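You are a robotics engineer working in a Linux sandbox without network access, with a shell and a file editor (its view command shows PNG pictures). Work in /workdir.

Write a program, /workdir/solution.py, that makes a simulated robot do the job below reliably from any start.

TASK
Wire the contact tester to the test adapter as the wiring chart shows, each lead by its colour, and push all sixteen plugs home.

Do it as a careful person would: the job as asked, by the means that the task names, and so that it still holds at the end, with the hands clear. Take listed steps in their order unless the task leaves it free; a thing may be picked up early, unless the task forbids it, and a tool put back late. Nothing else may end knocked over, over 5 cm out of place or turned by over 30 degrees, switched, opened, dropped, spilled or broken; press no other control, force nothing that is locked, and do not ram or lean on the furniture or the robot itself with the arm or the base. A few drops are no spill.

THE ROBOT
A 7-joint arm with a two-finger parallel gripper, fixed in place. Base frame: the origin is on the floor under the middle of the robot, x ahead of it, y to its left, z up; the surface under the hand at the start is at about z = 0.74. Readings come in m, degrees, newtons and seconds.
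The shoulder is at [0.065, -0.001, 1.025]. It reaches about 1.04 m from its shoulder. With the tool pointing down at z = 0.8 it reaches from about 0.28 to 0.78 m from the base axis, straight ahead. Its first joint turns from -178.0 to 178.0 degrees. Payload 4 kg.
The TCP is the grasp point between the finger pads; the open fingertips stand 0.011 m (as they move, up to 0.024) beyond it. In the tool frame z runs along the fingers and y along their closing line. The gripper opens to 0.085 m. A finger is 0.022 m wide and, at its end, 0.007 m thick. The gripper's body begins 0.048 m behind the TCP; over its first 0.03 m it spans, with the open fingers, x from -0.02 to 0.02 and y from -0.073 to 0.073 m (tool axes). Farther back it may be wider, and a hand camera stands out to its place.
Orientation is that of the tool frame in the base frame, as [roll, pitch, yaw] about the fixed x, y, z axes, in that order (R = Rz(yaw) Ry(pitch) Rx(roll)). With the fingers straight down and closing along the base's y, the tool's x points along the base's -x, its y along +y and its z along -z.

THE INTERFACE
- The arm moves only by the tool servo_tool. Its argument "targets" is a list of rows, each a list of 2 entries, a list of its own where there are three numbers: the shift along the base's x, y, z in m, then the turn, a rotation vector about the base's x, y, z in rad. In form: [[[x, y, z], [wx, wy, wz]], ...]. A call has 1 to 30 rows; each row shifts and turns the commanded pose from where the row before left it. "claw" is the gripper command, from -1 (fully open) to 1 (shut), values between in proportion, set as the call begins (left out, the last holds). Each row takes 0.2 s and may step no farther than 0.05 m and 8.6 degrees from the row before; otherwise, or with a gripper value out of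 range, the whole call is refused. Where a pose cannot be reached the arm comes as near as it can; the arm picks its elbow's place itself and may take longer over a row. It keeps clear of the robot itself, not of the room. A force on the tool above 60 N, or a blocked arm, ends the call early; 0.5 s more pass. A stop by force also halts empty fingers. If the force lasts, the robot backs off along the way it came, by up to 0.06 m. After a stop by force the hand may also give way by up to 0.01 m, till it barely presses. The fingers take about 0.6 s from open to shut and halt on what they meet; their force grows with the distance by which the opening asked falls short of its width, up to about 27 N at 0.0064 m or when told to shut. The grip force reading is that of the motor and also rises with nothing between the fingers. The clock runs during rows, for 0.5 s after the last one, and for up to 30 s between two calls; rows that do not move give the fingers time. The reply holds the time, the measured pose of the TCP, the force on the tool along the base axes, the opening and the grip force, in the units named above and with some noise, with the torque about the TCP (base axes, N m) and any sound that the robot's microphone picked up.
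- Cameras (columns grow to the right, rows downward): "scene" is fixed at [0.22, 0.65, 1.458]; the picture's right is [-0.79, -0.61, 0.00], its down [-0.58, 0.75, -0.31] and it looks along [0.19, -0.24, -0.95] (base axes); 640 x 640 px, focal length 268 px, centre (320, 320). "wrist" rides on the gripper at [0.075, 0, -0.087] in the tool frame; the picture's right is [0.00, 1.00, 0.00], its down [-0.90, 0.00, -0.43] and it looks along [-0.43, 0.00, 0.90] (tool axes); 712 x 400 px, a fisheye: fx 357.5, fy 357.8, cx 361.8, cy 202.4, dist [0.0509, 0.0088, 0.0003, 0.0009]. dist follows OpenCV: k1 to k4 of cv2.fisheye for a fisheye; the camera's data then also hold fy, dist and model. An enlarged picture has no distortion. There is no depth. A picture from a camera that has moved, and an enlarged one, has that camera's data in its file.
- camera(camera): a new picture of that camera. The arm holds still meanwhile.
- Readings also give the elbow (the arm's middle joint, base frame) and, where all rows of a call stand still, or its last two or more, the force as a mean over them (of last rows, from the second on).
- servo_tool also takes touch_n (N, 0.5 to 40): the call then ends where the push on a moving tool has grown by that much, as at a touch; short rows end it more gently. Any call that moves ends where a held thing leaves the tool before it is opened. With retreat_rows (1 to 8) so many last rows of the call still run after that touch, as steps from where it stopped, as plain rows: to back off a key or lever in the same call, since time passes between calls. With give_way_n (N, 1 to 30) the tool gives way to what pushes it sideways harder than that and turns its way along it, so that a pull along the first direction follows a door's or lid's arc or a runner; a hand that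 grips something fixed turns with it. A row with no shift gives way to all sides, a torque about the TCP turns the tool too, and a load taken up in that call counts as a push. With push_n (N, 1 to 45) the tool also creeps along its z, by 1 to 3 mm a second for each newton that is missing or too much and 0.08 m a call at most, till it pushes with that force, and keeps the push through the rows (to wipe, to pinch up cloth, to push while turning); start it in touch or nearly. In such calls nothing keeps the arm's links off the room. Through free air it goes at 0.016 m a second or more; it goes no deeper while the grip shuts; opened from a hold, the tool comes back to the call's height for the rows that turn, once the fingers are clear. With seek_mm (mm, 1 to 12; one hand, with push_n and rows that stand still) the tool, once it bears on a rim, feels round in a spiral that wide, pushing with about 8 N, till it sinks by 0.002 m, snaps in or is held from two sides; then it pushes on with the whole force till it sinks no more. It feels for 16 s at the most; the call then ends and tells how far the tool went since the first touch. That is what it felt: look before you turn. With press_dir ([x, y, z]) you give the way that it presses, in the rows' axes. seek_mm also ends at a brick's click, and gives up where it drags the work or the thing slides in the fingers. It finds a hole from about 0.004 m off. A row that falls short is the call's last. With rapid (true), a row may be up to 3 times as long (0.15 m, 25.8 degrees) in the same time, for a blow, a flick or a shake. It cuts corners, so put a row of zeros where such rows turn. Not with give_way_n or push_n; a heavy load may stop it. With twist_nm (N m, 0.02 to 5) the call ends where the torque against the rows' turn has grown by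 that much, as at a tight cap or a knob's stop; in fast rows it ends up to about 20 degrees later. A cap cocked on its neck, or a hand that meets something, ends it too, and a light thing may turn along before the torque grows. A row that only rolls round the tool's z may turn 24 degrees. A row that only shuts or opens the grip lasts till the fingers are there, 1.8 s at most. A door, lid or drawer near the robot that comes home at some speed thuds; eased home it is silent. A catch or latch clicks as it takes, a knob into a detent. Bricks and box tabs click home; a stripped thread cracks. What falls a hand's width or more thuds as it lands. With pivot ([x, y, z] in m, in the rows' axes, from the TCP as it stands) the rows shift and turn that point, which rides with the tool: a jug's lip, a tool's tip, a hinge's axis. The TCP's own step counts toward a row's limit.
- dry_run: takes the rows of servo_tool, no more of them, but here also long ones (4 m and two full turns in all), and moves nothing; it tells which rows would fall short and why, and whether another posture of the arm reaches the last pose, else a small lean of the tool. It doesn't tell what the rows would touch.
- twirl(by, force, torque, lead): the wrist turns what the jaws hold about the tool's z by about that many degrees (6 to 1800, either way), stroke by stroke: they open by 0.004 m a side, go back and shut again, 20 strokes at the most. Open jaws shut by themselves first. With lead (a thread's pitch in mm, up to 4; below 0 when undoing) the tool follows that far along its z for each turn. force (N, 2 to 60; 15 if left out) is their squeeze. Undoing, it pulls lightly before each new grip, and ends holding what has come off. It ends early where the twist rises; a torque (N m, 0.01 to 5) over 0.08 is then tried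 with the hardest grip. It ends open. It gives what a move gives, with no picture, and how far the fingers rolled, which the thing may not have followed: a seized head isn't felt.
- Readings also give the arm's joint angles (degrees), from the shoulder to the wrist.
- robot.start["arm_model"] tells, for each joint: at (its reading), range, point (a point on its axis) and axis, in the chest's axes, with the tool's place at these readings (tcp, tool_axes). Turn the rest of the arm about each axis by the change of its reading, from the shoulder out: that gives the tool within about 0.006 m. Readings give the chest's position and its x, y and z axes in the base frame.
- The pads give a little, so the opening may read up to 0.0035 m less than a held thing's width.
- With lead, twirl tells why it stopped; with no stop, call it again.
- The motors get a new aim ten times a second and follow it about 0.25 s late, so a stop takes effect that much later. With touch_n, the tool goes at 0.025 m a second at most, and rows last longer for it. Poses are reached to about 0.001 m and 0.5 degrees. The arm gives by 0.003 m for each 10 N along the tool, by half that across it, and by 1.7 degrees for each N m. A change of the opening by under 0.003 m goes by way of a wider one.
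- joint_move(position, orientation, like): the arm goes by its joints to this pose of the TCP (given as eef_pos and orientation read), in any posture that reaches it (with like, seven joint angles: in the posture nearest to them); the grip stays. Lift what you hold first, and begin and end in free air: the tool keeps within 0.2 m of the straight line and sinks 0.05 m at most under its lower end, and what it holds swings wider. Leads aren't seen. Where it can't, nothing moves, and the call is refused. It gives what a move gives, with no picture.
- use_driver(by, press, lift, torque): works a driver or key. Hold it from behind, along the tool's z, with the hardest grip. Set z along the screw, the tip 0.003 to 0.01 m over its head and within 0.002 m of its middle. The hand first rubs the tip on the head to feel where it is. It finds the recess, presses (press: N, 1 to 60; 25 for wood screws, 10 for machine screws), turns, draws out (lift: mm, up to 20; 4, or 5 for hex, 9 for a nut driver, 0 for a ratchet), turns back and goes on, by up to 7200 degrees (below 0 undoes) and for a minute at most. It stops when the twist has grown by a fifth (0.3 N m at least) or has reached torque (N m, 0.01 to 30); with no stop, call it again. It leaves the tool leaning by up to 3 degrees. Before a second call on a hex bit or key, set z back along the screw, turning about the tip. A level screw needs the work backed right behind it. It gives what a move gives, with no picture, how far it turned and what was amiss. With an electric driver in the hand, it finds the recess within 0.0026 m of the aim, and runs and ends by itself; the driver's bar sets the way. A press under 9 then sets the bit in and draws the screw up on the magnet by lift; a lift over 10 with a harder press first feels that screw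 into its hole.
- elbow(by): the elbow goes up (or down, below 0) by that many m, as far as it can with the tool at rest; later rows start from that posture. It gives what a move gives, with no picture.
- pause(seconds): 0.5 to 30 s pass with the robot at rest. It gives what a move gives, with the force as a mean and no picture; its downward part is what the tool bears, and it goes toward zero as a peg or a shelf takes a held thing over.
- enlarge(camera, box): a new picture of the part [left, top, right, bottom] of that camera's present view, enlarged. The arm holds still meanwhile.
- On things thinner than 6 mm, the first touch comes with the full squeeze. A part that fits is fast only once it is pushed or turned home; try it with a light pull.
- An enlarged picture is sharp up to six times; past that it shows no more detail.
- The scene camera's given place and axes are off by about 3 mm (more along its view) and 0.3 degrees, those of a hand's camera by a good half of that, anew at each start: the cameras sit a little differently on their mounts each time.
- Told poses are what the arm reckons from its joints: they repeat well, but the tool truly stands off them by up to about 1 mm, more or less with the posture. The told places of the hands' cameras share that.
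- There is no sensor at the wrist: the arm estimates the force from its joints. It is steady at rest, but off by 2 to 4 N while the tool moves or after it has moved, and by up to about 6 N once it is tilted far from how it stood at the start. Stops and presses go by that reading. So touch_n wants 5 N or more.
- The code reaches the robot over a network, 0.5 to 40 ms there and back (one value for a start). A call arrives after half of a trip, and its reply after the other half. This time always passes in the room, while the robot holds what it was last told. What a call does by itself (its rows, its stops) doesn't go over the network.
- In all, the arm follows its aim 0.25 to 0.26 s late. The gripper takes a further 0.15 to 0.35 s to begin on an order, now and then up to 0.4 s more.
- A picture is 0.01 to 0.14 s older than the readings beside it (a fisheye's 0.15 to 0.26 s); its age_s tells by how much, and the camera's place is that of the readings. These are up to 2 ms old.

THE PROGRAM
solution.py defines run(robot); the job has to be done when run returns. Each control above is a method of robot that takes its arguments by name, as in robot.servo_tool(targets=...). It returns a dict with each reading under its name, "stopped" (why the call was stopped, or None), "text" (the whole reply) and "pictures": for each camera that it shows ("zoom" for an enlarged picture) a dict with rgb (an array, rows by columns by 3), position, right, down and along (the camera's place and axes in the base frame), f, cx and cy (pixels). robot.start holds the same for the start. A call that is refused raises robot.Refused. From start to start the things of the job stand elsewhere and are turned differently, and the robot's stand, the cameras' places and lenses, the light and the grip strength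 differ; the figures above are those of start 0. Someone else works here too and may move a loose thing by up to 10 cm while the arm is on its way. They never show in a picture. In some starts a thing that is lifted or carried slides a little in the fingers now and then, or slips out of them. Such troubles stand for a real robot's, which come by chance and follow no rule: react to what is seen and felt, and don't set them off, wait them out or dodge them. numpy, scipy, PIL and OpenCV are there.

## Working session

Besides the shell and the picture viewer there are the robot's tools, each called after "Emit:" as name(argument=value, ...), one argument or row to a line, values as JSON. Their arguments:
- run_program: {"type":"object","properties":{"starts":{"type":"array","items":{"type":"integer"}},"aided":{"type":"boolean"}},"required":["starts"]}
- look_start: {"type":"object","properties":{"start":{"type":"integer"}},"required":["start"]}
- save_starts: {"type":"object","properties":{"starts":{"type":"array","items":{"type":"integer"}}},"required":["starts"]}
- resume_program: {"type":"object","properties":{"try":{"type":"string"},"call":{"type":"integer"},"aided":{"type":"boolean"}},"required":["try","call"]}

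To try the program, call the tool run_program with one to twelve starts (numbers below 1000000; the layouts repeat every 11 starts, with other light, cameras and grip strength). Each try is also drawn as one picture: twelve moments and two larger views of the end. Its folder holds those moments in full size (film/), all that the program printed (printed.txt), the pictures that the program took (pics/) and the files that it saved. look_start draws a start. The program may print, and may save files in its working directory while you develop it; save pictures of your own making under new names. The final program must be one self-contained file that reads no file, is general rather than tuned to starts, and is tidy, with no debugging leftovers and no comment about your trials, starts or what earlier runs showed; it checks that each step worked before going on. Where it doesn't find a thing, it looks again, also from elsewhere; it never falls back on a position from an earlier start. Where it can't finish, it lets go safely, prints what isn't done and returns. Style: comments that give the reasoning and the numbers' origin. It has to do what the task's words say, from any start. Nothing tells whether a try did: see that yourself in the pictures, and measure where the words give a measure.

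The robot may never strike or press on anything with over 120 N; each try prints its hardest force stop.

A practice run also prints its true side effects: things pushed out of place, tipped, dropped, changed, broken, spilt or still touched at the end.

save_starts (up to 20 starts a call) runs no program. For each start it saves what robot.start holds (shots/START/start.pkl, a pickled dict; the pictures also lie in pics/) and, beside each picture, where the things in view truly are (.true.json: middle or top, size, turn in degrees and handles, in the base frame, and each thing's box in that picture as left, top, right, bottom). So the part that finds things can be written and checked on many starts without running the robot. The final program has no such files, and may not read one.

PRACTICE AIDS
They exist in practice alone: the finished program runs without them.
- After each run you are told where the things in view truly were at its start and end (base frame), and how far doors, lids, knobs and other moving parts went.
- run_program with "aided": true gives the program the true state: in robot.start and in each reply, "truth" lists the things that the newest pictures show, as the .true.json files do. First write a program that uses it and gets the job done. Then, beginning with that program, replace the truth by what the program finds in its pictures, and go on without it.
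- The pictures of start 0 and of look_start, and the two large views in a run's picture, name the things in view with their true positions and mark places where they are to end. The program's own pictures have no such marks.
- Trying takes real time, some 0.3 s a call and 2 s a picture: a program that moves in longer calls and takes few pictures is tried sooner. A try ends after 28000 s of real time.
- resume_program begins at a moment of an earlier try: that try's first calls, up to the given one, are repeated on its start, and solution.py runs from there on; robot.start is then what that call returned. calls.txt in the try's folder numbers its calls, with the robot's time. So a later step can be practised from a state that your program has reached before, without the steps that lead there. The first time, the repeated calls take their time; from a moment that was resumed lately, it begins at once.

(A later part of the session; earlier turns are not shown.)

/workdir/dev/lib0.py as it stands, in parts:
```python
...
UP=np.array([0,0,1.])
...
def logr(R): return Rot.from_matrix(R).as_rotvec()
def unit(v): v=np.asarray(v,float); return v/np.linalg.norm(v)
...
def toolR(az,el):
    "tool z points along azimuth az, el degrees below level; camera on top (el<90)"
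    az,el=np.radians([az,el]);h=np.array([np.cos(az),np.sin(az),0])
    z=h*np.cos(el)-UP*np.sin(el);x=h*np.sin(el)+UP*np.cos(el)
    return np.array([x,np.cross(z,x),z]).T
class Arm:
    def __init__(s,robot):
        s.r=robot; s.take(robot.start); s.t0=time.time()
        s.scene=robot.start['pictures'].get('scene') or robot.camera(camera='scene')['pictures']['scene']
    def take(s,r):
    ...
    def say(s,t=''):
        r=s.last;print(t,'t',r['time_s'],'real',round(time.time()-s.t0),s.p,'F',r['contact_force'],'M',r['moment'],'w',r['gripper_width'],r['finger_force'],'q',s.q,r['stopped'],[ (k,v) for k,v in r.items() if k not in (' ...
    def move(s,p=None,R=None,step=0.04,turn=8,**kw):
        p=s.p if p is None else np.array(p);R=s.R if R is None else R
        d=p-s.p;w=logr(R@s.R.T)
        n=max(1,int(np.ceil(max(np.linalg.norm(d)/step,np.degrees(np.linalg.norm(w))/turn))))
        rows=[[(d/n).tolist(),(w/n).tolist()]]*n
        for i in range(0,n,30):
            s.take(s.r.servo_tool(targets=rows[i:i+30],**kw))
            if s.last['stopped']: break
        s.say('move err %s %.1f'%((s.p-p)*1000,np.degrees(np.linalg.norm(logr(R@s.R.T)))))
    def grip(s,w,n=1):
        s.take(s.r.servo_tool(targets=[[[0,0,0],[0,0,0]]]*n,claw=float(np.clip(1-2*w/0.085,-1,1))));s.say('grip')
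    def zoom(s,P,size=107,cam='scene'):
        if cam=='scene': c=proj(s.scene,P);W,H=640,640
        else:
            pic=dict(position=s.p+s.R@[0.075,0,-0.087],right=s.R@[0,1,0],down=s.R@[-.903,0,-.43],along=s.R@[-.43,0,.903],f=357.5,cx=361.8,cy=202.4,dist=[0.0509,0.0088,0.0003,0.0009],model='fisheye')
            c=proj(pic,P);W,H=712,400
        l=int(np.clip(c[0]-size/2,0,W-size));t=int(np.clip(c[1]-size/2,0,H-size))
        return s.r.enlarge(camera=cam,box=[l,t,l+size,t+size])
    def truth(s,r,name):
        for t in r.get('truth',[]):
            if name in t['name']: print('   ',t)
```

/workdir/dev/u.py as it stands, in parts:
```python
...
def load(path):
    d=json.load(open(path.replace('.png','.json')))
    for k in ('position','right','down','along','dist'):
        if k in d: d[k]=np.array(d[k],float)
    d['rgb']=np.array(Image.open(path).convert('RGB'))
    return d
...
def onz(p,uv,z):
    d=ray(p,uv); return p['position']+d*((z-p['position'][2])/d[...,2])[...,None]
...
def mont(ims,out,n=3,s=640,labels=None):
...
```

```bash
cd /workdir; d=$(ls -d runs/* | tail -1); cat $d/printed.txt | cut -c1-420; ls $d/pics; cd dev; python3 -c "
from u import *
mont(sorted(glob.glob('../$d/pics/*.png'))[2:],'../pics/a.png',4,480)"
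```

```text
[0.239 0.475 0.746] -37.694240466689216
move err [ 1.1 -0.4  0.2] 0.2 t 2.5 real 1 [0.2511 0.2996 1.0002] F [-0.6, -0.1, 1.9] M [-0.05, -0.16, 0.06] w 0.0853 0.0 q [ 71.2   9.4  16.4 105.3  -3.1  65.9  46.4] None []
move err [ 0.1868 -0.1604  0.2   ] 0.5 t 4.4 real 2 [0.3094 0.3322 0.8902] F [-1.9, -0.5, -0.4] M [0.04, -0.37, 0.08] w 0.0853 0.1 q [ 75.2  21.   27.1 116.4 -14.2  35.7   5. ] None []
move err [-1.7374  0.5607 -0.5337] 0.4 t 9.0 real 6 [0.2266 0.4838 0.9152] F [-2.3, -1.3, 1.0] M [0.3, -0.15, -0.1] w 0.0296 0.1 q [ 105.5   57.9   32.9   62.6   14.    90.  -121. ] None []
move err [0.4626 0.8607 0.3663] 0.2 t 10.1 real 6 [0.2288 0.4841 0.7961] F [-2.6, -0.8, 2.5] M [0.4, -0.04, -0.02] w 0.0296 0.1 q [ 104.7   67.5   30.8   65.1   11.    79.6 -126.7] None []
move err [0.7626 0.4607 4.8663] 0.3 t 14.5 real 9 [0.2291 0.4837 0.7646] F [-3.0, -0.2, 2.7] M [0.27, -0.07, 0.04] w 0.0296 0.1 q [ 104.5   70.5   30.3   64.8   10.2   77.4 -128. ] stopped in row 19: the force on the tool changed by as much as was asked; the commanded pose now lies on the row's line, as far along as the tool got [('stopped in row 19', "the force on the tool changed by as much as was asked; the comman
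move err [ 0.3 -0.1 -0.1] 0.3 t 15.3 real 11 [0.2294 0.4836 0.7675] F [-1.2, 0.6, 0.6] M [0.11, 0.02, -0.2] w 0.0296 0.0 q [ 104.7   70.3   30.5   64.9   10.4   77.5 -128.3] None []
grip t 17.0 real 12 [0.2287 0.484  0.7677] F [-0.4, -0.4, 2.6] M [0.27, 0.24, -0.25] w 0.0132 44.8 q [ 104.7   70.4   30.5   64.7   10.3   77.7 -128.3] None [('mean force', [-0.55, -0.14, 1.96])]
    {'name': 'blue test lead', 'centre': [0.157, 0.568, 0.743], 'corners': [[0.217, 0.493, 0.747], [0.242, 0.523, 0.746], [0.108, 0.631, 0.742], [0.087, 0.603, 0.742]], 'top_z': 0.747}
    {'name': 'blue test plug', 'centre': [0.239, 0.476, 0.747], 'size': [0.013, 0.013, 0.06], 'yaw': -128.0, 'tilt': 90, 'foot_top_z': [0.74, 0.753]}
    {'name': 'blue test plug', 'centre': [0.264, 0.506, 0.746], 'size': [0.013, 0.013, 0.06], 'yaw': 140.0, 'tilt': 90, 'foot_top_z': [0.74, 0.753]}
move err [-0.1 -0.9 -0.3] 0.1 t 18.1 real 15 [0.2286 0.4831 0.8874] F [-0.6, -0.1, 0.0] M [0.14, -0.02, -0.3] w 0.0132 44.9 q [ 105.6   59.6   32.6   64.5   13.3   86.5 -122.6] None []
    {'name': 'blue test lead', 'centre': [0.155, 0.554, 0.792], 'corners': [[0.217, 0.492, 0.866], [0.242, 0.523, 0.746], [0.098, 0.602, 0.772], [0.084, 0.575, 0.785]], 'top_z': 0.866}
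    {'name': 'blue test plug', 'centre': [0.239, 0.475, 0.866], 'size': [0.013, 0.013, 0.06], 'yaw': -127.0, 'tilt': 90, 'foot_top_z': [0.86, 0.873]}
    {'name': 'blue test plug', 'centre': [0.264, 0.506, 0.746], 'size': [0.013, 0.013, 0.06], 'yaw': 37.0, 'tilt': 90, 'foot_top_z': [0.74, 0.753]}
000_scene.json
000_scene.png
000_wrist.json
000_wrist.png
003_wrist.json
003_wrist.png
004_zoom.json
004_zoom.png
008_zoom.json
008_zoom.png
011_zoom.json
011_zoom.png
014_zoom.json
014_zoom.png
016_zoom.json
016_zoom.png
017_wrist.json
017_wrist.png
```

View /workdir/pics/a.png

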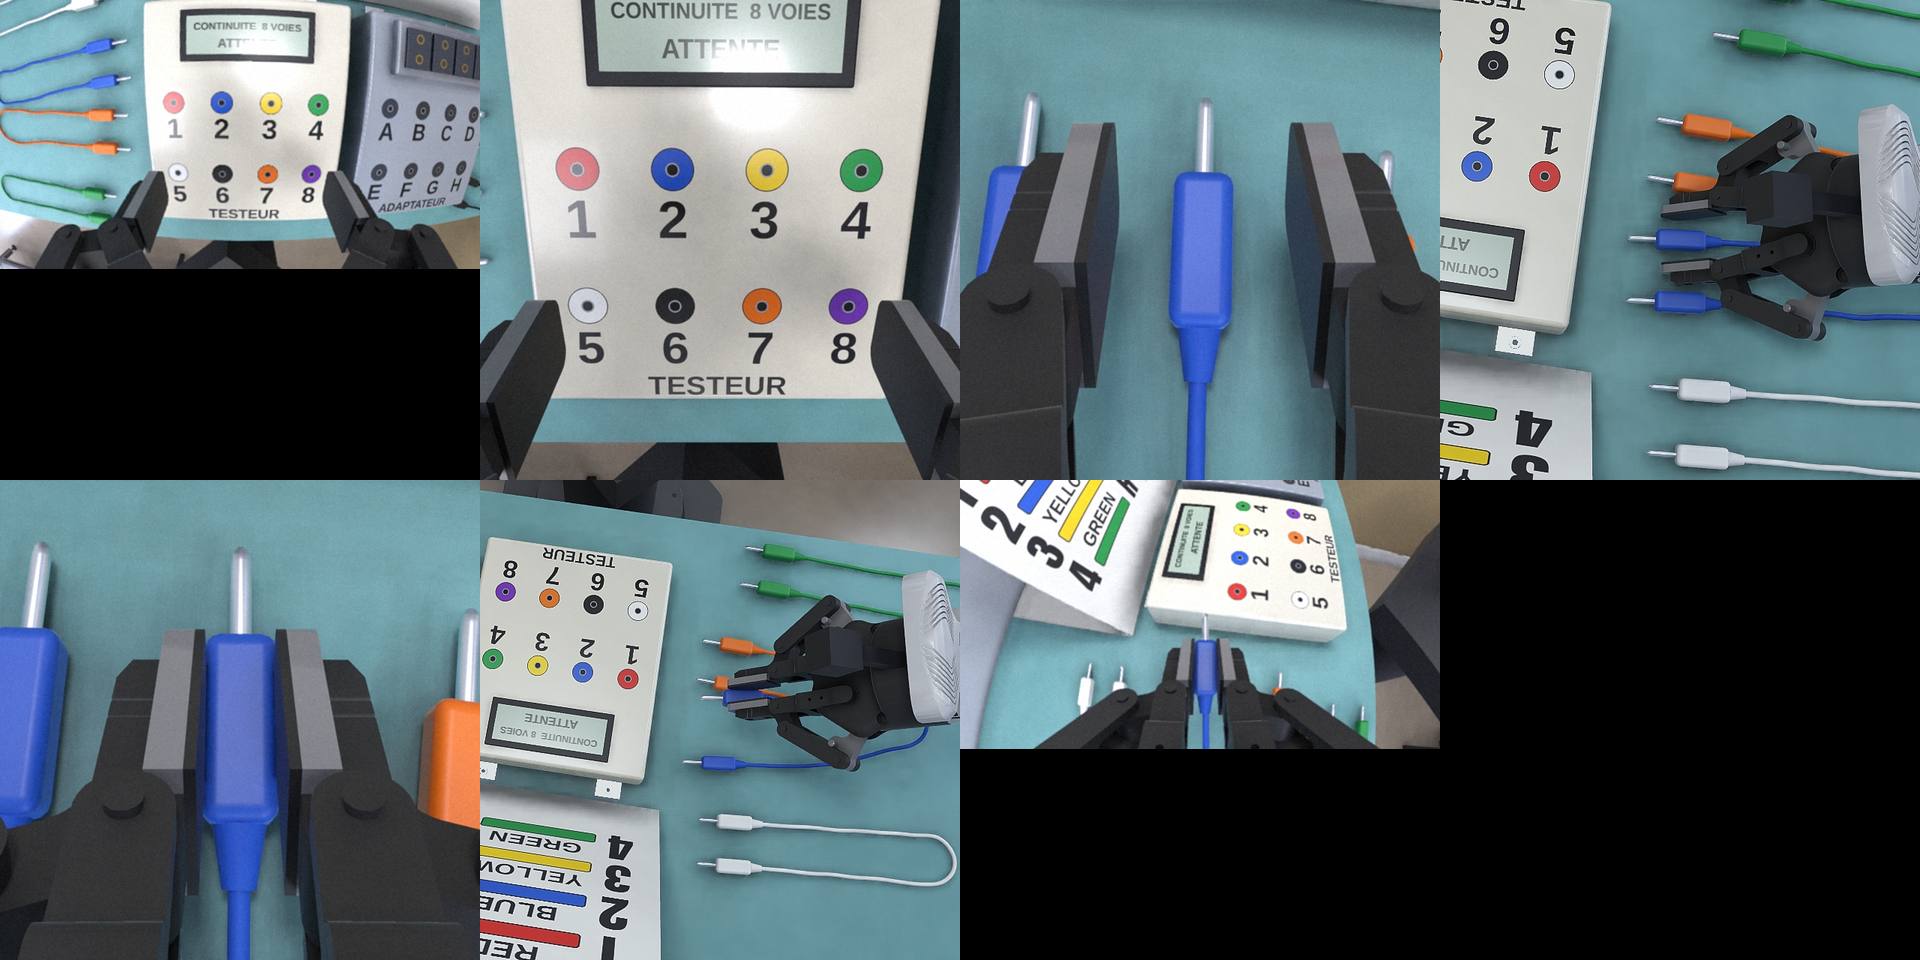

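```bash
cd /workdir/dev; cat > g3.py <<'E'
from u import *
R='../runs/003_start9/pics/'
w=load(R+'004_zoom.png');k=712/480
S=[(577,170),(672,170),(766.5,170),(861,170.5),(588,306),(674.5,306),(761.5,306.5),(848,306.5)]
P=onz(w,(np.array(S)-[480,0])*k,0.79);print(P,np.linalg.norm(P[3]-P[0]),np.linalg.norm(P[4]-P[0]))
u=(P[3]-P[0])/np.linalg.norm(P[3]-P[0]);print(np.degrees(np.arctan2(u[1],u[0])))
print((onz(w,(np.array([(526,200),(915,200)])-[480,0])*k,0.79)-P[0])@u)
w=load(R+'014_zoom.png');print({k:v for k,v in w.items() if k!='rgb'})
E
python3 g3.py
cat > e2.py <<'E'
def run(robot):
    import sys; sys.stdout=open('log.txt','w',buffering=1)
    a=Arm(robot)
    o=np.array([0.2877,0.3983,0.79]);u=unit([1,-1,0]);v=unit([1,1,0])
    d=a.R.T@unit([np.cos(np.radians(-37.7)),np.sin(np.radians(-37.7)),0]); c=a.R.T@(np.array([0.239,0.475,0.866])-a.p); tip=c+0.03*d
    print(d,c,tip)
    R=toolR(-45,90)
    a.move(a.p,R)
    a.truth(a.zoom(a.p,200),'blue')
    a.grip(0.0115,2)
    t=o-0.032*u-0.03*v-[0,0,0.008]
    a.move(t-R@tip+[0,0,0.03],R);a.move(t-R@tip,R)
    for i in range(3):
        a.move(a.p+0.009*u,R,step=0.003)
        a.truth(a.zoom(a.p+a.R@c,200,'wrist'),'blue test plug')
    a.grip(0,2)
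    a.move(a.p-0.01*u+[0,0,0.04])
    a.truth(a.zoom(a.p+a.R@c,200,'wrist'),'blue')
    a.truth(a.zoom(a.p,200),'blue')
E
cat lib0.py e2.py > ../solution.py
cat > show.sh <<'E'
#!/bin/bash
cd /workdir; d=$(ls -d runs/* | tail -1); cut -c1-${W:-330} $d/log.txt; cd dev; python3 -c "
from u import *
fs=[f for f in sorted(glob.glob('../$d/pics/*.png')) if '/000_' not in f]
mont(fs,'../pics/a.png',${1:-4},${2:-400},[f.split('/')[-1] for f in fs])"
E
chmod +x show.sh; cat ../runs/003_start9/calls.txt | tail -3
```

```text
[[0.2896 0.3956 0.79  ]
 [0.3188 0.366  0.79  ]
 [0.3478 0.3365 0.79  ]
 [0.3767 0.3068 0.79  ]
 [0.2434 0.3502 0.79  ]
 [0.2722 0.3208 0.79  ]
 [0.3011 0.291  0.79  ]
 [0.33   0.2616 0.79  ]] 0.12437215134351999 0.06480824753991918
-45.570300661723415
[-0.0238  0.1497]
{'position': array([0.2171, 0.4916, 0.8818]), 'right': array([-0.6105, -0.792 , -0.0045]), 'down': array([-0.7299,  0.5648, -0.3851]), 'along': array([ 0.3076, -0.2318, -0.9228]), 'f': 1165.8, 'cx': 347.8, 'cy': 111.6, 'age_s': 0.215}
13 18.1 s servo_tool
14 18.1 s enlarge
15 18.1 s camera
```

Emit:
resume_program(
  try="003_start9",
  call=15,
  aided=true,
)

```text
start 9: the program ran to its end; ended at 29 s after 16 calls; force stops 0; side effects: none; picture: runs/004_start9/film.png
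truly, at the start (base frame, m): red test lead middle [0.667, -0.017, 0.743]; red test plug middle [0.562, 0.05, 0.746], turned 142.0 degrees; red test plug middle [0.589, 0.079, 0.746], turned 133.0 degrees; blue test lead middle [0.157, 0.568, 0.743]; blue test plug middle [0.239, 0.475, 0.746], turned 142.0 degrees; blue test plug middle [0.264, 0.506, 0.746], turned 140.0 degrees; yellow test lead middle [0.772, 0.101, 0.743]; yellow test plug middle [0.685, 0.19, 0.746], turned 137.0 degrees; yellow test plug middle [0.718, 0.213, 0.746], turned 123.0 degrees; green test lead middle [0.012, 0.478, 0.743]; green test plug middle [0.081, 0.374, 0.746], turned 139.0 degrees; green test plug middle [0.11, 0.402, 0.746], turned 129.0 degrees; white test lead middle [0.206, 0.653, 0.743]; white test plug middle [0.286, 0.557, 0.746], turned 145.0 degrees; white test plug middle [0.312, 0.588, 0.746], turned 135.0 degrees; black test lead middle [0.544, -0.091, 0.743]
truly, at the end (base frame, m): red test lead middle [0.667, -0.017, 0.743]; red test plug middle [0.562, 0.05, 0.746], turned 142.0 degrees; red test plug middle [0.589, 0.079, 0.746], turned 133.0 degrees; blue test lead middle [0.163, 0.569, 0.754]; blue test plug middle [0.225, 0.462, 0.746], turned 20.0 degrees; blue test plug middle [0.272, 0.516, 0.746], turned 57.0 degrees; yellow test lead middle [0.772, 0.101, 0.743]; yellow test plug middle [0.685, 0.19, 0.746], turned 137.0 degrees; yellow test plug middle [0.718, 0.213, 0.746], turned 123.0 degrees; green test lead middle [0.012, 0.478, 0.743]; green test plug middle [0.081, 0.374, 0.746], turned 139.0 degrees; green test plug middle [0.11, 0.402, 0.746], turned 129.0 degrees; white test lead middle [0.206, 0.653, 0.743]; white test plug middle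 [0.286, 0.557, 0.746], turned 145.0 degrees; white test plug middle [0.312, 0.588, 0.746], turned 135.0 degrees; black test lead middle [0.544, -0.091, 0.743]
```

```bash
/workdir/dev/show.sh 3 500
```

```text
[0.6678 0.0004 0.7443] [-0.0071  0.0003  0.0241] [0.0129 0.0003 0.0464]
move err [ 0.2  0.1 -0.3] 0.4 t 20.0 real 3 [0.2289 0.4833 0.8871] F [-1.9, -0.6, 0.4] M [0.13, -0.37, -0.07] w 0.0132 44.6 q [  82.    36.3   18.5   87.4  -12.7   58.1 -105.3] None []
    {'name': 'blue test lead', 'centre': [0.16, 0.566, 0.818], 'corners': [[0.211, 0.501, 0.884], [0.247, 0.53, 0.749], [0.105, 0.612, 0.797], [0.095, 0.598, 0.819]], 'top_z': 0.896}
    {'name': 'blue test plug', 'centre': [0.224, 0.488, 0.863], 'size': [0.013, 0.013, 0.06], 'yaw': -46.0, 'tilt': 42, 'foot_top_z': [0.836, 0.89]}
    {'name': 'blue test plug', 'centre': [0.269, 0.512, 0.749], 'size': [0.013, 0.013, 0.06], 'yaw': 51.0, 'tilt': 90, 'foot_top_z': [0.74, 0.758]}
grip t 21.5 real 5 [0.2289 0.4832 0.8869] F [-0.2, -1.3, -0.8] M [0.28, -0.08, 0.03] w 0.0111 0.1 q [  81.9   36.3   18.4   87.4  -12.6   58.1 -104.9] None [('mean force', [-0.53, -1.32, -0.66]), ('heard', 'thud')]
move err [0.062  0.3661 0.9814] 0.2 t 22.4 real 5 [0.235  0.4094 0.8594] F [-0.8, 0.8, 0.6] M [-0.06, -0.14, -0.06] w 0.0111 0.0 q [ 78.8  31.6  17.9 102.8 -12.8  47.7 -99.9] None []
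move err [-0.338  -0.6339 -1.1186] 0.3 t 23.1 real 6 [0.2346 0.4084 0.8273] F [-1.4, -1.4, 1.6] M [0.31, -0.17, -0.01] w 0.0111 0.0 q [ 78.1  34.8  16.9 104.5 -14.1  43.  -98.9] None []
move err [-0.164  0.264  0.5  ] 0.4 t 24.4 real 6 [0.2408 0.4023 0.8278] F [-1.0, 0.4, -1.5] M [-0.01, -0.16, -0.03] w 0.0111 0.0 q [ 77.1  34.2  16.7 105.7 -14.   41.8 -97.4] None []
    {'name': 'blue test plug', 'centre': [0.225, 0.462, 0.746], 'size': [0.013, 0.013, 0.06], 'yaw': 20.0, 'tilt': 90, 'foot_top_z': [0.74, 0.753]}
    {'name': 'blue test plug', 'centre': [0.272, 0.516, 0.746], 'size': [0.013, 0.013, 0.06], 'yaw': 57.0, 'tilt': 90, 'foot_top_z': [0.74, 0.753]}
move err [ 0.836 -0.036 -0.1  ] 0.4 t 25.7 real 8 [0.248  0.3959 0.8277] F [-1.2, -1.4, -0.9] M [0.25, -0.24, 0.04] w 0.0111 0.1 q [ 76.1  33.9  16.8 106.4 -14.   41.5 -96.6] None []
    {'name': 'blue test plug', 'centre': [0.225, 0.462, 0.746], 'size': [0.013, 0.013, 0.06], 'yaw': 20.0, 'tilt': 90, 'foot_top_z': [0.74, 0.753]}
    {'name': 'blue test plug', 'centre': [0.272, 0.516, 0.746], 'size': [0.013, 0.013, 0.06], 'yaw': 57.0, 'tilt': 90, 'foot_top_z': [0.74, 0.753]}
move err [-0.464  0.264  0.1  ] 0.4 t 27.0 real 10 [0.2539 0.3898 0.8278] F [-1.3, 0.9, -0.4] M [-0.04, -0.27, 0.03] w 0.0111 0.1 q [ 74.9  33.9  16.7 106.4 -14.   42.  -95.6] None []
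    {'name': 'blue test plug', 'centre': [0.225, 0.462, 0.746], 'size': [0.013, 0.013, 0.06], 'yaw': 20.0, 'tilt': 90, 'foot_top_z': [0.74, 0.753]}
    {'name': 'blue test plug', 'centre': [0.272, 0.516, 0.746], 'size': [0.013, 0.013, 0.06], 'yaw': 57.0, 'tilt': 90, 'foot_top_z': [0.74, 0.753]}
grip t 28.4 real 11 [0.2538 0.3898 0.8278] F [-1.1, 1.3, -0.4] M [-0.12, -0.27, 0.03] w 0.0 35.0 q [ 74.9  33.9  16.8 106.4 -14.   42.  -95.6] None [('mean force', [-1.33, 1.2, -0.32])]
move err [-0.2289 -0.8711  0.4   ] 0.1 t 29.2 real 12 [0.2465 0.396  0.8682] F [-1.0, -0.5, -0.7] M [0.17, -0.39, -0.02] w 0.0 34.8 q [ 77.3  30.1  18.2 103.6 -12.1  48.4 -98.5] None []
    {'name': 'blue test lead', 'centre': [0.163, 0.569, 0.754], 'corners': [[0.215, 0.489, 0.746], [0.248, 0.532, 0.746], [0.098, 0.623, 0.762], [0.098, 0.623, 0.762]], 'top_z': 0.783}
    {'name': 'blue test plug', 'centre': [0.225, 0.462, 0.746], 'size': [0.013, 0.013, 0.06], 'yaw': 20.0, 'tilt': 90, 'foot_top_z': [0.74, 0.753]}
    {'name': 'blue test plug', 'centre': [0.272, 0.516, 0.746], 'size': [0.013, 0.013, 0.06], 'yaw': 57.0, 'tilt': 90, 'foot_top_z': [0.74, 0.753]}
    {'name': 'blue test lead', 'centre': [0.163, 0.569, 0.754], 'corners': [[0.215, 0.489, 0.746], [0.248, 0.532, 0.746], [0.098, 0.623, 0.762], [0.098, 0.623, 0.762]], 'top_z': 0.783}
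    {'name': 'blue test plug', 'centre': [0.225, 0.462, 0.746], 'size': [0.013, 0.013, 0.06], 'yaw': 20.0, 'tilt': 90, 'foot_top_z': [0.74, 0.753]}
    {'name': 'blue test plug', 'centre': [0.272, 0.516, 0.746], 'size': [0.013, 0.013, 0.06], 'yaw': 57.0, 'tilt': 90, 'foot_top_z': [0.74, 0.753]}
```

View /workdir/pics/a.png

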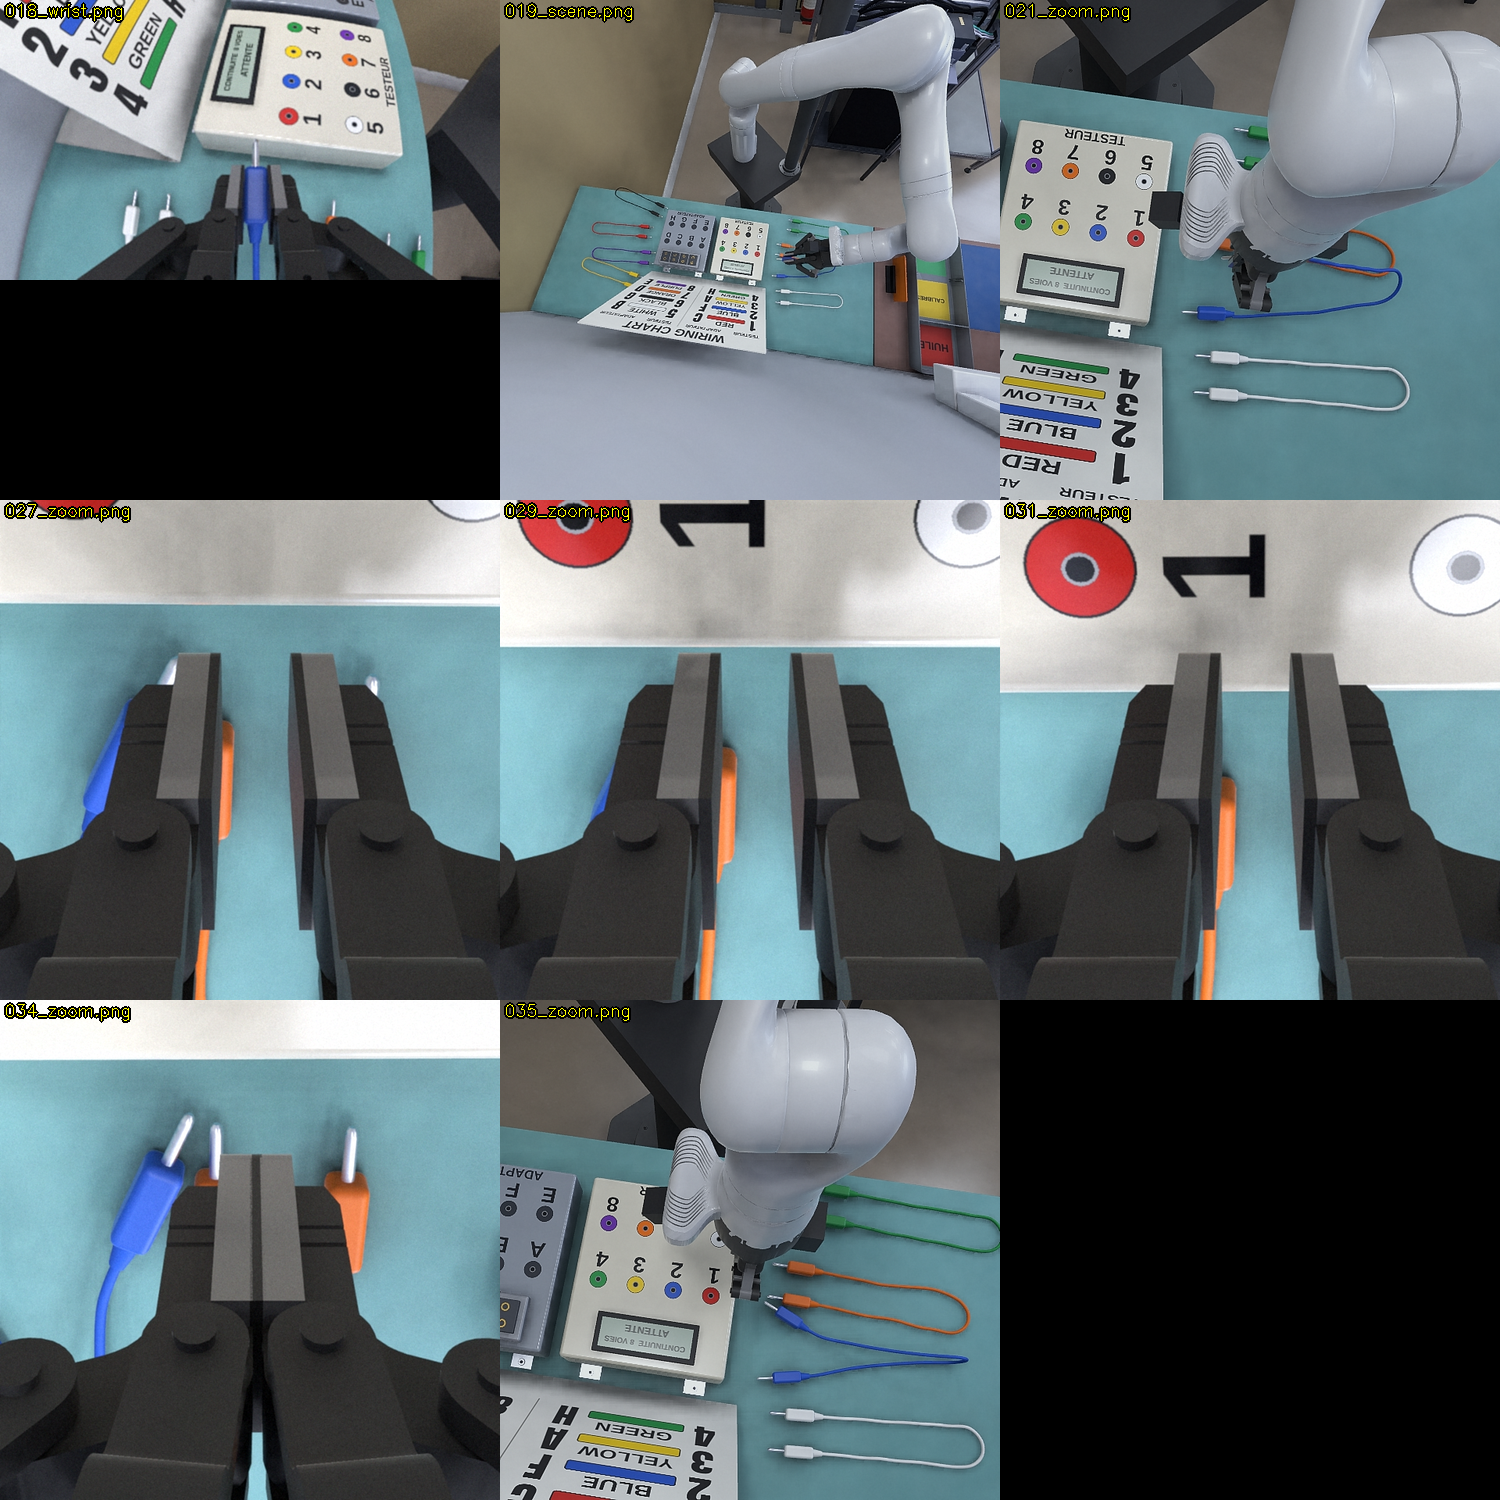

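```bash
cd /workdir/dev; 
cat > e2.py <<'E'
def run(robot):
    import sys; sys.stdout=open('log.txt','w',buffering=1)
    a=Arm(robot)
    o=np.array([0.289,0.396,0.79]);u=unit([1,-1.02,0]);v=np.cross(UP,u)
    d=a.R.T@unit([np.cos(np.radians(-37.7)),np.sin(np.radians(-37.7)),0]); c=a.R.T@(np.array([0.239,0.475,0.866])-a.p); tip=c+0.03*d
    R=toolR(-45,90)
    a.move(a.p,R)
    t=o-0.032*u-0.03*v-[0,0,0.008]
    a.move(t-R@tip+[0,0,0.03],R);a.move(t-R@tip,R)
    for i in range(3):
        a.move(a.p+0.009*u,R,step=0.003)
        a.truth(a.zoom(a.p+a.R@c,200,'wrist'),'blue test plug')
    a.move(a.p-0.01*u+[0,0,0.04])
    a.truth(a.zoom(a.p+a.R@c,200,'wrist'),'blue')
    a.zoom(a.p,200)
E
cat lib0.py e2.py > ../solution.py
```

```text
(no output)
```

Emit:
resume_program(
  try="003_start9",
  call=15,
  aided=true,
)

```text
start 9: the program ran to its end; ended at 27 s after 13 calls; force stops 0; side effects: wt blue lead a is still touched; picture: runs/005_start9/film.png
truly, at the start (base frame, m): red test lead middle [0.667, -0.017, 0.743]; red test plug middle [0.562, 0.05, 0.746], turned 142.0 degrees; red test plug middle [0.589, 0.079, 0.746], turned 133.0 degrees; blue test lead middle [0.157, 0.568, 0.743]; blue test plug middle [0.239, 0.475, 0.746], turned 142.0 degrees; blue test plug middle [0.264, 0.506, 0.746], turned 140.0 degrees; yellow test lead middle [0.772, 0.101, 0.743]; yellow test plug middle [0.685, 0.19, 0.746], turned 137.0 degrees; yellow test plug middle [0.718, 0.213, 0.746], turned 123.0 degrees; green test lead middle [0.012, 0.478, 0.743]; green test plug middle [0.081, 0.374, 0.746], turned 139.0 degrees; green test plug middle [0.11, 0.402, 0.746], turned 129.0 degrees; white test lead middle [0.206, 0.653, 0.743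]; white test plug middle [0.286, 0.557, 0.746], turned 145.0 degrees; white test plug middle [0.312, 0.588, 0.746], turned 135.0 degrees; black test lead middle [0.544, -0.091, 0.743]
truly, at the end (base frame, m): red test lead middle [0.667, -0.017, 0.743]; red test plug middle [0.562, 0.05, 0.746], turned 142.0 degrees; red test plug middle [0.589, 0.079, 0.746], turned 133.0 degrees; blue test lead middle [0.168, 0.453, 0.813]; blue test plug middle [0.242, 0.402, 0.844], turned -45.0 degrees; blue test plug middle [0.279, 0.518, 0.746], turned 102.0 degrees; yellow test lead middle [0.772, 0.101, 0.743]; yellow test plug middle [0.685, 0.19, 0.746], turned 137.0 degrees; yellow test plug middle [0.718, 0.213, 0.746], turned 123.0 degrees; green test lead middle [0.012, 0.478, 0.743]; green test plug middle [0.081, 0.374, 0.746], turned 139.0 degrees; green test plug middle [0.11, 0.402, 0.746], turned 129.0 degrees; white test lead middle [0.206, 0.653, 0.743]; white test plug middle [0.286, 0.557, 0.746], turned 145.0 degrees; white test plug middle [0.312, 0.588, 0.746], turned 135.0 degrees; black test lead middle [0.544, -0.091, 0.743]
```

```bash
W=170 /workdir/dev/show.sh 4 400
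```

```text
move err [-0.2  0.5  0.2] 0.3 t 20.0 real 3 [0.2286 0.4838 0.8875] F [-2.0, -0.2, 0.5] M [0.1, -0.38, -0.07] w 0.0132 44.6 q [  81.9   36.5   18.4   86.9  -12.6   58.6 -1
move err [ 0.4913 -0.7112  0.3619] 0.3 t 21.1 real 4 [0.2368 0.4066 0.8587] F [-0.2, 0.0, 0.9] M [0.12, 0.07, 0.04] w 0.0132 44.8 q [ 78.7  31.4  18.  103.4 -12.8  47.1 -
move err [-0.7087  0.7888 -0.5381] 0.3 t 21.8 real 5 [0.2356 0.4081 0.8278] F [-0.8, 0.6, 0.7] M [0.05, -0.25, 0.02] w 0.0132 44.9 q [ 78.   34.6  16.8 104.9 -14.   42.4 
move err [-3.7006  3.6267 -0.2   ] 1.0 t 23.1 real 6 [0.2382 0.4053 0.8276] F [-6.8, 8.8, -1.1] M [0.17, 0.25, -0.01] w 0.0132 44.8 q [ 76.5  34.2  16.1 105.8 -14.9  41.6
    {'name': 'blue test plug', 'centre': [0.233, 0.41, 0.804], 'size': [0.013, 0.013, 0.06], 'yaw': -46.0, 'tilt': 41, 'foot_top_z': [0.777, 0.83]}
    {'name': 'blue test plug', 'centre': [0.277, 0.517, 0.746], 'size': [0.013, 0.013, 0.06], 'yaw': 90.0, 'tilt': 90, 'foot_top_z': [0.74, 0.753]}
move err [-3.6006  3.5267  2.9   ] 0.6 t 24.5 real 9 [0.2409 0.4024 0.8305] F [-12.2, 10.8, 0.8] M [0.49, 0.31, -0.07] w 0.0128 44.9 q [ 76.4  33.9  16.4 105.6 -14.4  42.
    {'name': 'blue test plug', 'centre': [0.236, 0.408, 0.806], 'size': [0.013, 0.013, 0.06], 'yaw': -45.0, 'tilt': 33, 'foot_top_z': [0.778, 0.835]}
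    {'name': 'blue test plug', 'centre': [0.277, 0.517, 0.746], 'size': [0.013, 0.013, 0.06], 'yaw': 90.0, 'tilt': 90, 'foot_top_z': [0.74, 0.753]}
move err [0.5994 0.2267 1.5   ] 0.4 t 25.8 real 11 [0.2478 0.3962 0.832 ] F [-12.3, 8.8, 4.0] M [0.63, 0.42, -0.01] w 0.0128 44.7 q [ 75.7  33.5  16.6 106.  -14.   42.3 -
    {'name': 'blue test plug', 'centre': [0.241, 0.403, 0.809], 'size': [0.013, 0.013, 0.06], 'yaw': -45.0, 'tilt': 16, 'foot_top_z': [0.778, 0.839]}
    {'name': 'blue test plug', 'centre': [0.278, 0.517, 0.746], 'size': [0.013, 0.013, 0.06], 'yaw': 93.0, 'tilt': 90, 'foot_top_z': [0.74, 0.753]}
move err [ 7.5007 -8.1407 -4.5   ] 2.3 t 26.9 real 14 [0.2483 0.3952 0.8675] F [-1.0, 1.8, -1.0] M [-0.12, -0.29, 0.0] w 0.0128 44.6 q [  78.9   30.6   19.5  102.9  -10.8
    {'name': 'blue test lead', 'centre': [0.168, 0.453, 0.813], 'corners': [[0.237, 0.406, 0.871], [0.251, 0.512, 0.746], [0.106, 0.449, 0.783], [0.099, 0.433, 0.808]], '
    {'name': 'blue test plug', 'centre': [0.242, 0.402, 0.844], 'size': [0.013, 0.013, 0.06], 'yaw': -45.0, 'tilt': 14, 'foot_top_z': [0.813, 0.875]}
    {'name': 'blue test plug', 'centre': [0.279, 0.518, 0.746], 'size': [0.013, 0.013, 0.06], 'yaw': 102.0, 'tilt': 90, 'foot_top_z': [0.74, 0.753]}
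```

View /workdir/pics/a.png

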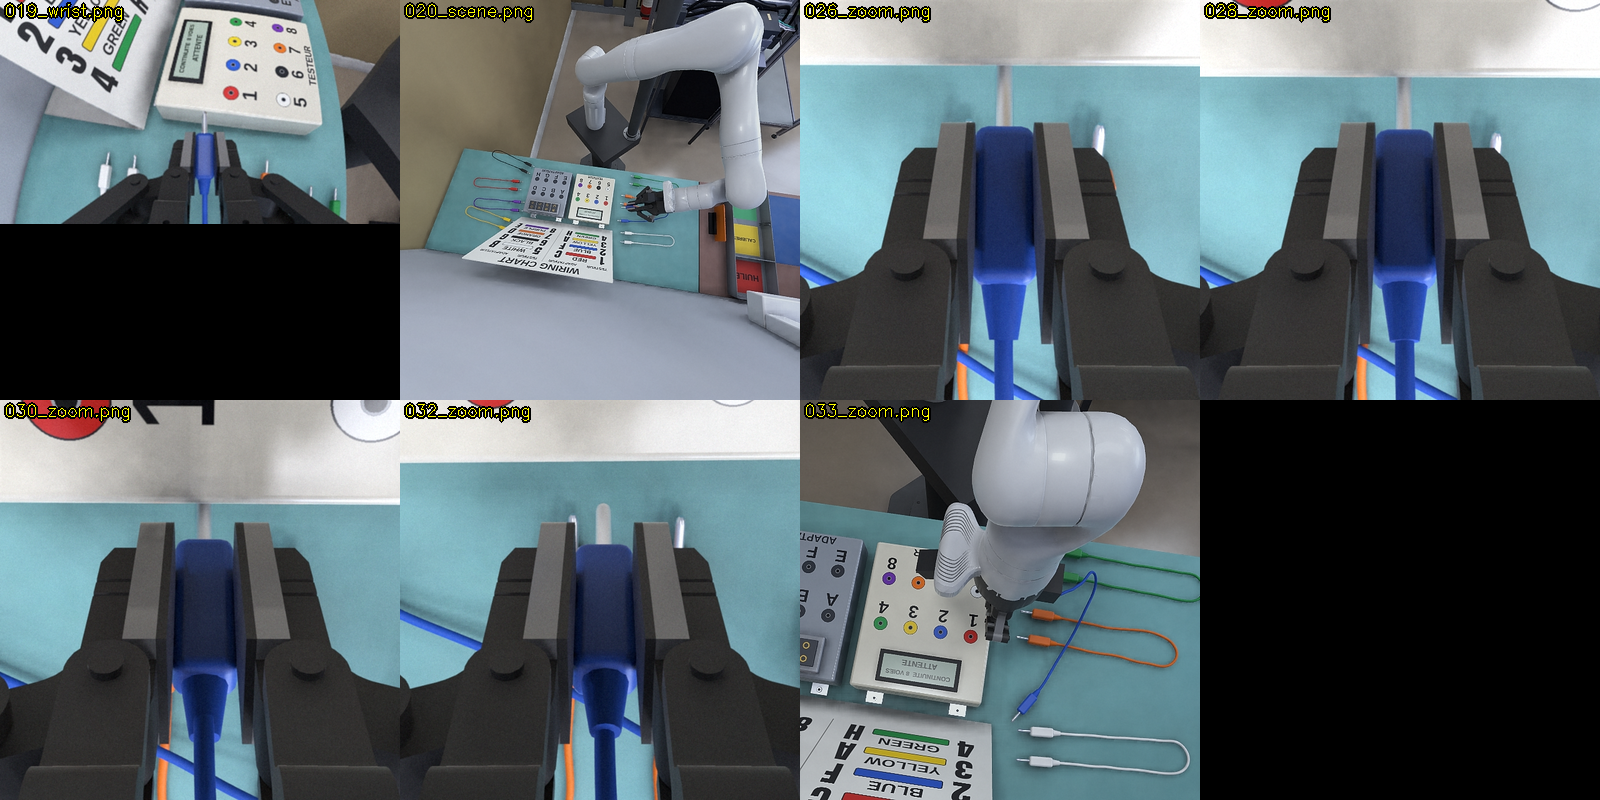

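```bash
cd /workdir/dev; tail -1 ../runs/005_start9/calls.txt
python3 - <<'E'
s=open('lib0.py').read()
s=s.replace("s.t0=time.time()\n","s.t0=time.time(); s.cp=s.p.copy(); s.cR=s.R.copy()\n        import sys; sys.stdout=open('log.txt','w',buffering=1)\n")
s=s.replace("p=s.p if p is None else np.array(p);R=s.R if R is None else R\n        d=p-s.p;w=logr(R@s.R.T)","p=s.cp if p is None else np.array(p);R=s.cR if R is None else R\n        d=p-s.cp;w=logr(R@s.cR.T)")
s=s.replace("        s.say('move err","        if s.last['stopped'] and np.linalg.norm(d)>0: s.cp=s.cp+unit(d)*((s.p-s.cp)@unit(d))\n        else: s.cp=p\n        s.cR=R\n        if quiet and not s.last['stopped']: return\n        s.say('move err").replace("turn=8,**kw","turn=8,quiet=False,**kw").replace("(s.p-p)*1000,","np.round((s.p-p)*1000,1),")
s=s.replace("'real',round(time.time()-s.t0),","").replace("'M',r['moment'],","").replace("'q',s.q,","").replace("r['stopped'],[","(r['stopped'] or '')[:60],[").replace("if k not in ('stopped'","if 'stopped' not in k and k not in ('stopped'")
open('lib0.py','w').write(s)
E
cat > e3.py <<'E'
def run(robot):
    a=Arm(robot)
    o=np.array([0.289,0.396,0.79]);u=unit([1,-1.02,0]);v=np.cross(UP,u)
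    S=np.array([0.3185,0.3663,0.79])
    th=14
    d=a.R.T@(np.sin(np.radians(th))*u-np.cos(np.radians(th))*UP); c=a.R.T@(np.array([0.242,0.402,0.844])-a.p); c[1]=0;d[1]=0;tip=c+0.03*d
    print(c,d,tip)
    R=toolR(-45,90+th)
    a.move(S-R@tip+[0,0,0.02],R);a.move(S-R@tip+[0,0,0.003],R)
    a.truth(a.zoom(S,100,'wrist'),'blue test plug')
    for off in (0,0.001,0.002,0.003,-0.001,-0.002,-0.003):
        print('OFF',off)
        a.move(S-R@tip+[0,0,0.003]+off*v,quiet=True)
        a.move(a.cp-[0,0,0.011],step=0.002,touch_n=12)
        a.move(S-R@tip+[0,0,0.004]+off*v,quiet=True)
    a.move(S-R@tip+[0,0,0.003],quiet=True)
    for i in range(11):
        a.move(a.cp-[0,0,0.003],step=0.002)
        if a.last['contact_force'][2]>28:break
    a.truth(a.zoom(S,100,'wrist'),'blue test plug')
    a.move(a.cp+[0,0,0.008])
    a.grip(0.03,2)
    a.move(a.cp+[0,0,0.03]+0.02*u)
    a.truth(a.zoom(S,200,'wrist'),'blue')
    a.move(a.cp+[0,0,0.05]+0.1*u)
    a.move(o+[0,0,0.2]-0.1*v+0.1*u,toolR(75,45))
    a.truth(a.zoom(S-0.05*u+[0,0,0.05],400,'wrist'),'blue')
    a.zoom(S,200)
E
cat lib0.py e3.py > ../solution.py
```

```text
28 26.9 s enlarge
```

Emit:
resume_program(
  try="005_start9",
  call=28,
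  aided=true,
)

```text
start 9: the program ran to its end; ended at 71 s after 46 calls; force stops 0; side effects: none; picture: runs/006_start9/film.png
truly, at the start (base frame, m): red test lead middle [0.667, -0.017, 0.743]; red test plug middle [0.562, 0.05, 0.746], turned 142.0 degrees; red test plug middle [0.589, 0.079, 0.746], turned 133.0 degrees; blue test lead middle [0.157, 0.568, 0.743]; blue test plug middle [0.239, 0.475, 0.746], turned 142.0 degrees; blue test plug middle [0.264, 0.506, 0.746], turned 140.0 degrees; yellow test lead middle [0.772, 0.101, 0.743]; yellow test plug middle [0.685, 0.19, 0.746], turned 137.0 degrees; yellow test plug middle [0.718, 0.213, 0.746], turned 123.0 degrees; green test lead middle [0.012, 0.478, 0.743]; green test plug middle [0.081, 0.374, 0.746], turned 139.0 degrees; green test plug middle [0.11, 0.402, 0.746], turned 129.0 degrees; white test lead middle [0.206, 0.653, 0.743]; white test plug middle [0.286, 0.557, 0.746], turned 145.0 degrees; white test plug middle [0.312, 0.588, 0.746], turned 135.0 degrees; black test lead middle [0.544, -0.091, 0.743]
truly, at the end (base frame, m): red test lead middle [0.667, -0.017, 0.743]; red test plug middle [0.562, 0.05, 0.746], turned 142.0 degrees; red test plug middle [0.589, 0.079, 0.746], turned 133.0 degrees; blue test lead middle [0.232, 0.389, 0.789]; blue test plug middle [0.318, 0.368, 0.802], turned -44.0 degrees; blue test plug middle [0.282, 0.518, 0.746], turned 143.0 degrees; yellow test lead middle [0.772, 0.101, 0.743]; yellow test plug middle [0.685, 0.19, 0.746], turned 137.0 degrees; yellow test plug middle [0.718, 0.213, 0.746], turned 123.0 degrees; green test lead middle [0.012, 0.478, 0.743]; green test plug middle [0.081, 0.374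, 0.746], turned 139.0 degrees; green test plug middle [0.11, 0.402, 0.746], turned 129.0 degrees; white test lead middle [0.206, 0.653, 0.743]; white test plug middle [0.286, 0.558, 0.746], turned 135.0 degrees; white test plug middle [0.312, 0.588, 0.746], turned 135.0 degrees; black test lead middle [0.544, -0.091, 0.743]
```

```bash
W=200 /workdir/dev/show.sh 4 400
```

```text
[-0.0099  0.      0.0235] [0.2113 0.     0.9774] [-0.0035  0.      0.0528]
move err [-0.7 -0.  -0.1] 0.5 t 28.0 [0.3293 0.3548 0.8603] F [-1.3, 1.7, -1.1] w 0.0128 44.6  []
move err [ 0.1 -0.5  0.5] 0.3 t 28.7 [0.3301 0.3543 0.8439] F [-0.4, 0.6, -1.2] w 0.0128 44.8  []
    {'name': 'blue test plug', 'centre': [0.32, 0.365, 0.823], 'size': [0.013, 0.013, 0.06], 'yaw': -45.0, 'tilt': 2, 'foot_top_z': [0.793, 0.854]}
    {'name': 'blue test plug', 'centre': [0.282, 0.518, 0.746], 'size': [0.013, 0.013, 0.06], 'yaw': 142.0, 'tilt': 90, 'foot_top_z': [0.74, 0.753]}
OFF 0
move err [-1.1  1.7  2. ] 0.8 t 31.2 [0.3289 0.3565 0.8344] F [-1.6, 2.0, 3.8] w 0.0128 44.8  []
OFF 0.001
move err [-1.7  1.1  1.7] 0.8 t 34.3 [0.329  0.3566 0.8341] F [-4.3, 1.9, 3.9] w 0.0128 44.7  []
OFF 0.002
move err [ 0.3 -0.2  7.7] 0.7 t 37.7 [0.3317 0.356  0.8401] F [-2.2, 0.5, 2.5] w 0.0128 44.6 stopped in row 6: the force on the tool changed by as much a []
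OFF 0.003
move err [ 0.5 -0.2  7.7] 0.6 t 40.9 [0.3326 0.3567 0.8401] F [-0.2, -1.3, 1.0] w 0.0128 44.6 stopped in row 6: the force on the tool changed by as much a []
OFF -0.001
move err [ 0.3 -0.5  7.5] 0.4 t 44.1 [0.3295 0.3536 0.8399] F [-0.8, -0.6, 0.5] w 0.0128 45.1 stopped in row 6: the force on the tool changed by as much a []
OFF -0.002
move err [ 0.3 -0.4  7.6] 0.5 t 47.4 [0.3288 0.353  0.84  ] F [-0.8, 0.8, 2.2] w 0.0128 44.3 stopped in row 6: the force on the tool changed by as much a []
OFF -0.003
move err [ 0.6 -0.5  7.7] 0.4 t 50.6 [0.3284 0.3522 0.8401] F [-1.1, -0.7, 1.6] w 0.0128 45.1 stopped in row 6: the force on the tool changed by as much a []
move err [-0.2 -0.  -0.3] 0.4 t 52.9 [0.3298 0.3548 0.8401] F [0.3, -0.2, 0.9] w 0.0128 45.3  []
move err [-0.5  0.7  1.4] 0.6 t 53.8 [0.3295 0.3555 0.8388] F [-1.3, 0.0, 3.8] w 0.0128 44.6  []
move err [-1.4  1.6  0.4] 0.8 t 54.7 [0.3286 0.3564 0.8348] F [-1.9, 4.6, 2.0] w 0.0128 45.2  []
move err [-1.3  1.4  1.3] 0.9 t 55.6 [0.3287 0.3562 0.8327] F [-2.8, 3.7, 3.3] w 0.0128 45.2  []
move err [-1.3  1.7  1.1] 0.8 t 56.5 [0.3287 0.3565 0.8295] F [-2.9, 3.8, 4.4] w 0.0128 44.9  []
move err [-1.3  1.7  3.1] 0.9 t 57.4 [0.3287 0.3565 0.8285] F [-3.6, 3.8, 8.5] w 0.0128 44.7  []
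move err [-1.3  1.7  5.1] 0.9 t 58.3 [0.3287 0.3565 0.8275] F [-4.3, 2.1, 10.7] w 0.0128 44.4  []
move err [-1.1  1.7  6.8] 1.1 t 59.2 [0.3289 0.3565 0.8262] F [-5.7, 1.7, 15.6] w 0.0128 44.8  []
move err [-1.2  2.   5.9] 1.0 t 60.1 [0.3288 0.3568 0.8223] F [-5.3, 2.4, 14.5] w 0.0128 45.1  [('heard', 'snap')]
move err [-1.1  1.9  8.9] 1.0 t 61.0 [0.3289 0.3567 0.8223] F [-5.7, 0.8, 19.4] w 0.0128 45.1  []
move err [-1.   1.9 11.8] 1.1 t 61.9 [0.329  0.3567 0.8222] F [-6.9, -0.9, 25.0] w 0.0128 44.9  []
    {'name': 'blue test plug', 'centre': [0.318, 0.368, 0.802], 'size': [0.013, 0.013, 0.06], 'yaw': -45.0, 'tilt': 3, 'foot_top_z': [0.772, 0.833]}
    {'name': 'blue test plug', 'centre': [0.282, 0.518, 0.746], 'size': [0.013, 0.013, 0.06], 'yaw': 143.0, 'tilt': 90, 'foot_top_z': [0.74, 0.753]}
move err [-1.2  2.   3.9] 0.8 t 62.6 [0.3288 0.3568 0.8223] F [-4.9, 2.6, 10.1] w 0.0128 45.0  []
grip t 64.3 [0.3288 0.3569 0.8223] F [-1.5, 0.6, -0.4] w 0.0296 0.0  [('mean force', [-2.01, 0.83, -0.44])]
move err [ 0.3 -0.6 -0.1] 0.4 t 65.0 [0.3443 0.34   0.8483] F [-1.4, 1.4, 0.9] w 0.0296 0.1  []
    {'name': 'blue test lead', 'centre': [0.232, 0.389, 0.789], 'corners': [[0.318, 0.368, 0.83], [0.266, 0.496, 0.746], [0.175, 0.354, 0.759], [0.18, 0.337, 0.783]], 'top_z': 0.852}
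    {'name': 'blue test plug', 'centre': [0.318, 0.368, 0.802], 'size': [0.013, 0.013, 0.06], 'yaw': -44.0, 'tilt': 1, 'foot_top_z': [0.772, 0.832]}
    {'name': 'blue test plug', 'centre': [0.282, 0.518, 0.746], 'size': [0.013, 0.013, 0.06], 'yaw': 143.0, 'tilt': 90, 'foot_top_z': [0.74, 0.753]}
move err [-0.5  0.  -0.3] 0.2 t 66.9 [0.4135 0.2692 0.8981] F [-0.3, 0.5, -0.6] w 0.0296 0.2  []
move err [ 0.2 -0.4 -0.1] 0.4 t 71.3 [0.2878 0.2542 0.9899] F [-1.8, -0.7, -0.5] w 0.0296 0.0  []
    {'name': 'blue test lead', 'centre': [0.232, 0.389, 0.789], 'corners': [[0.318, 0.368, 0.83], [0.266, 0.496, 0.746], [0.175, 0.354, 0.759], [0.18, 0.337, 0.783]], 'top_z': 0.852}
    {'name': 'blue test plug', 'centre': [0.318, 0.368, 0.802], 'size': [0.013, 0.013, 0.06], 'yaw': -44.0, 'tilt': 1, 'foot_top_z': [0.772, 0.832]}
    {'name': 'blue test plug', 'centre': [0.282, 0.518, 0.746], 'size': [0.013, 0.013, 0.06], 'yaw': 143.0, 'tilt': 90, 'foot_top_z': [0.74, 0.753]}
```

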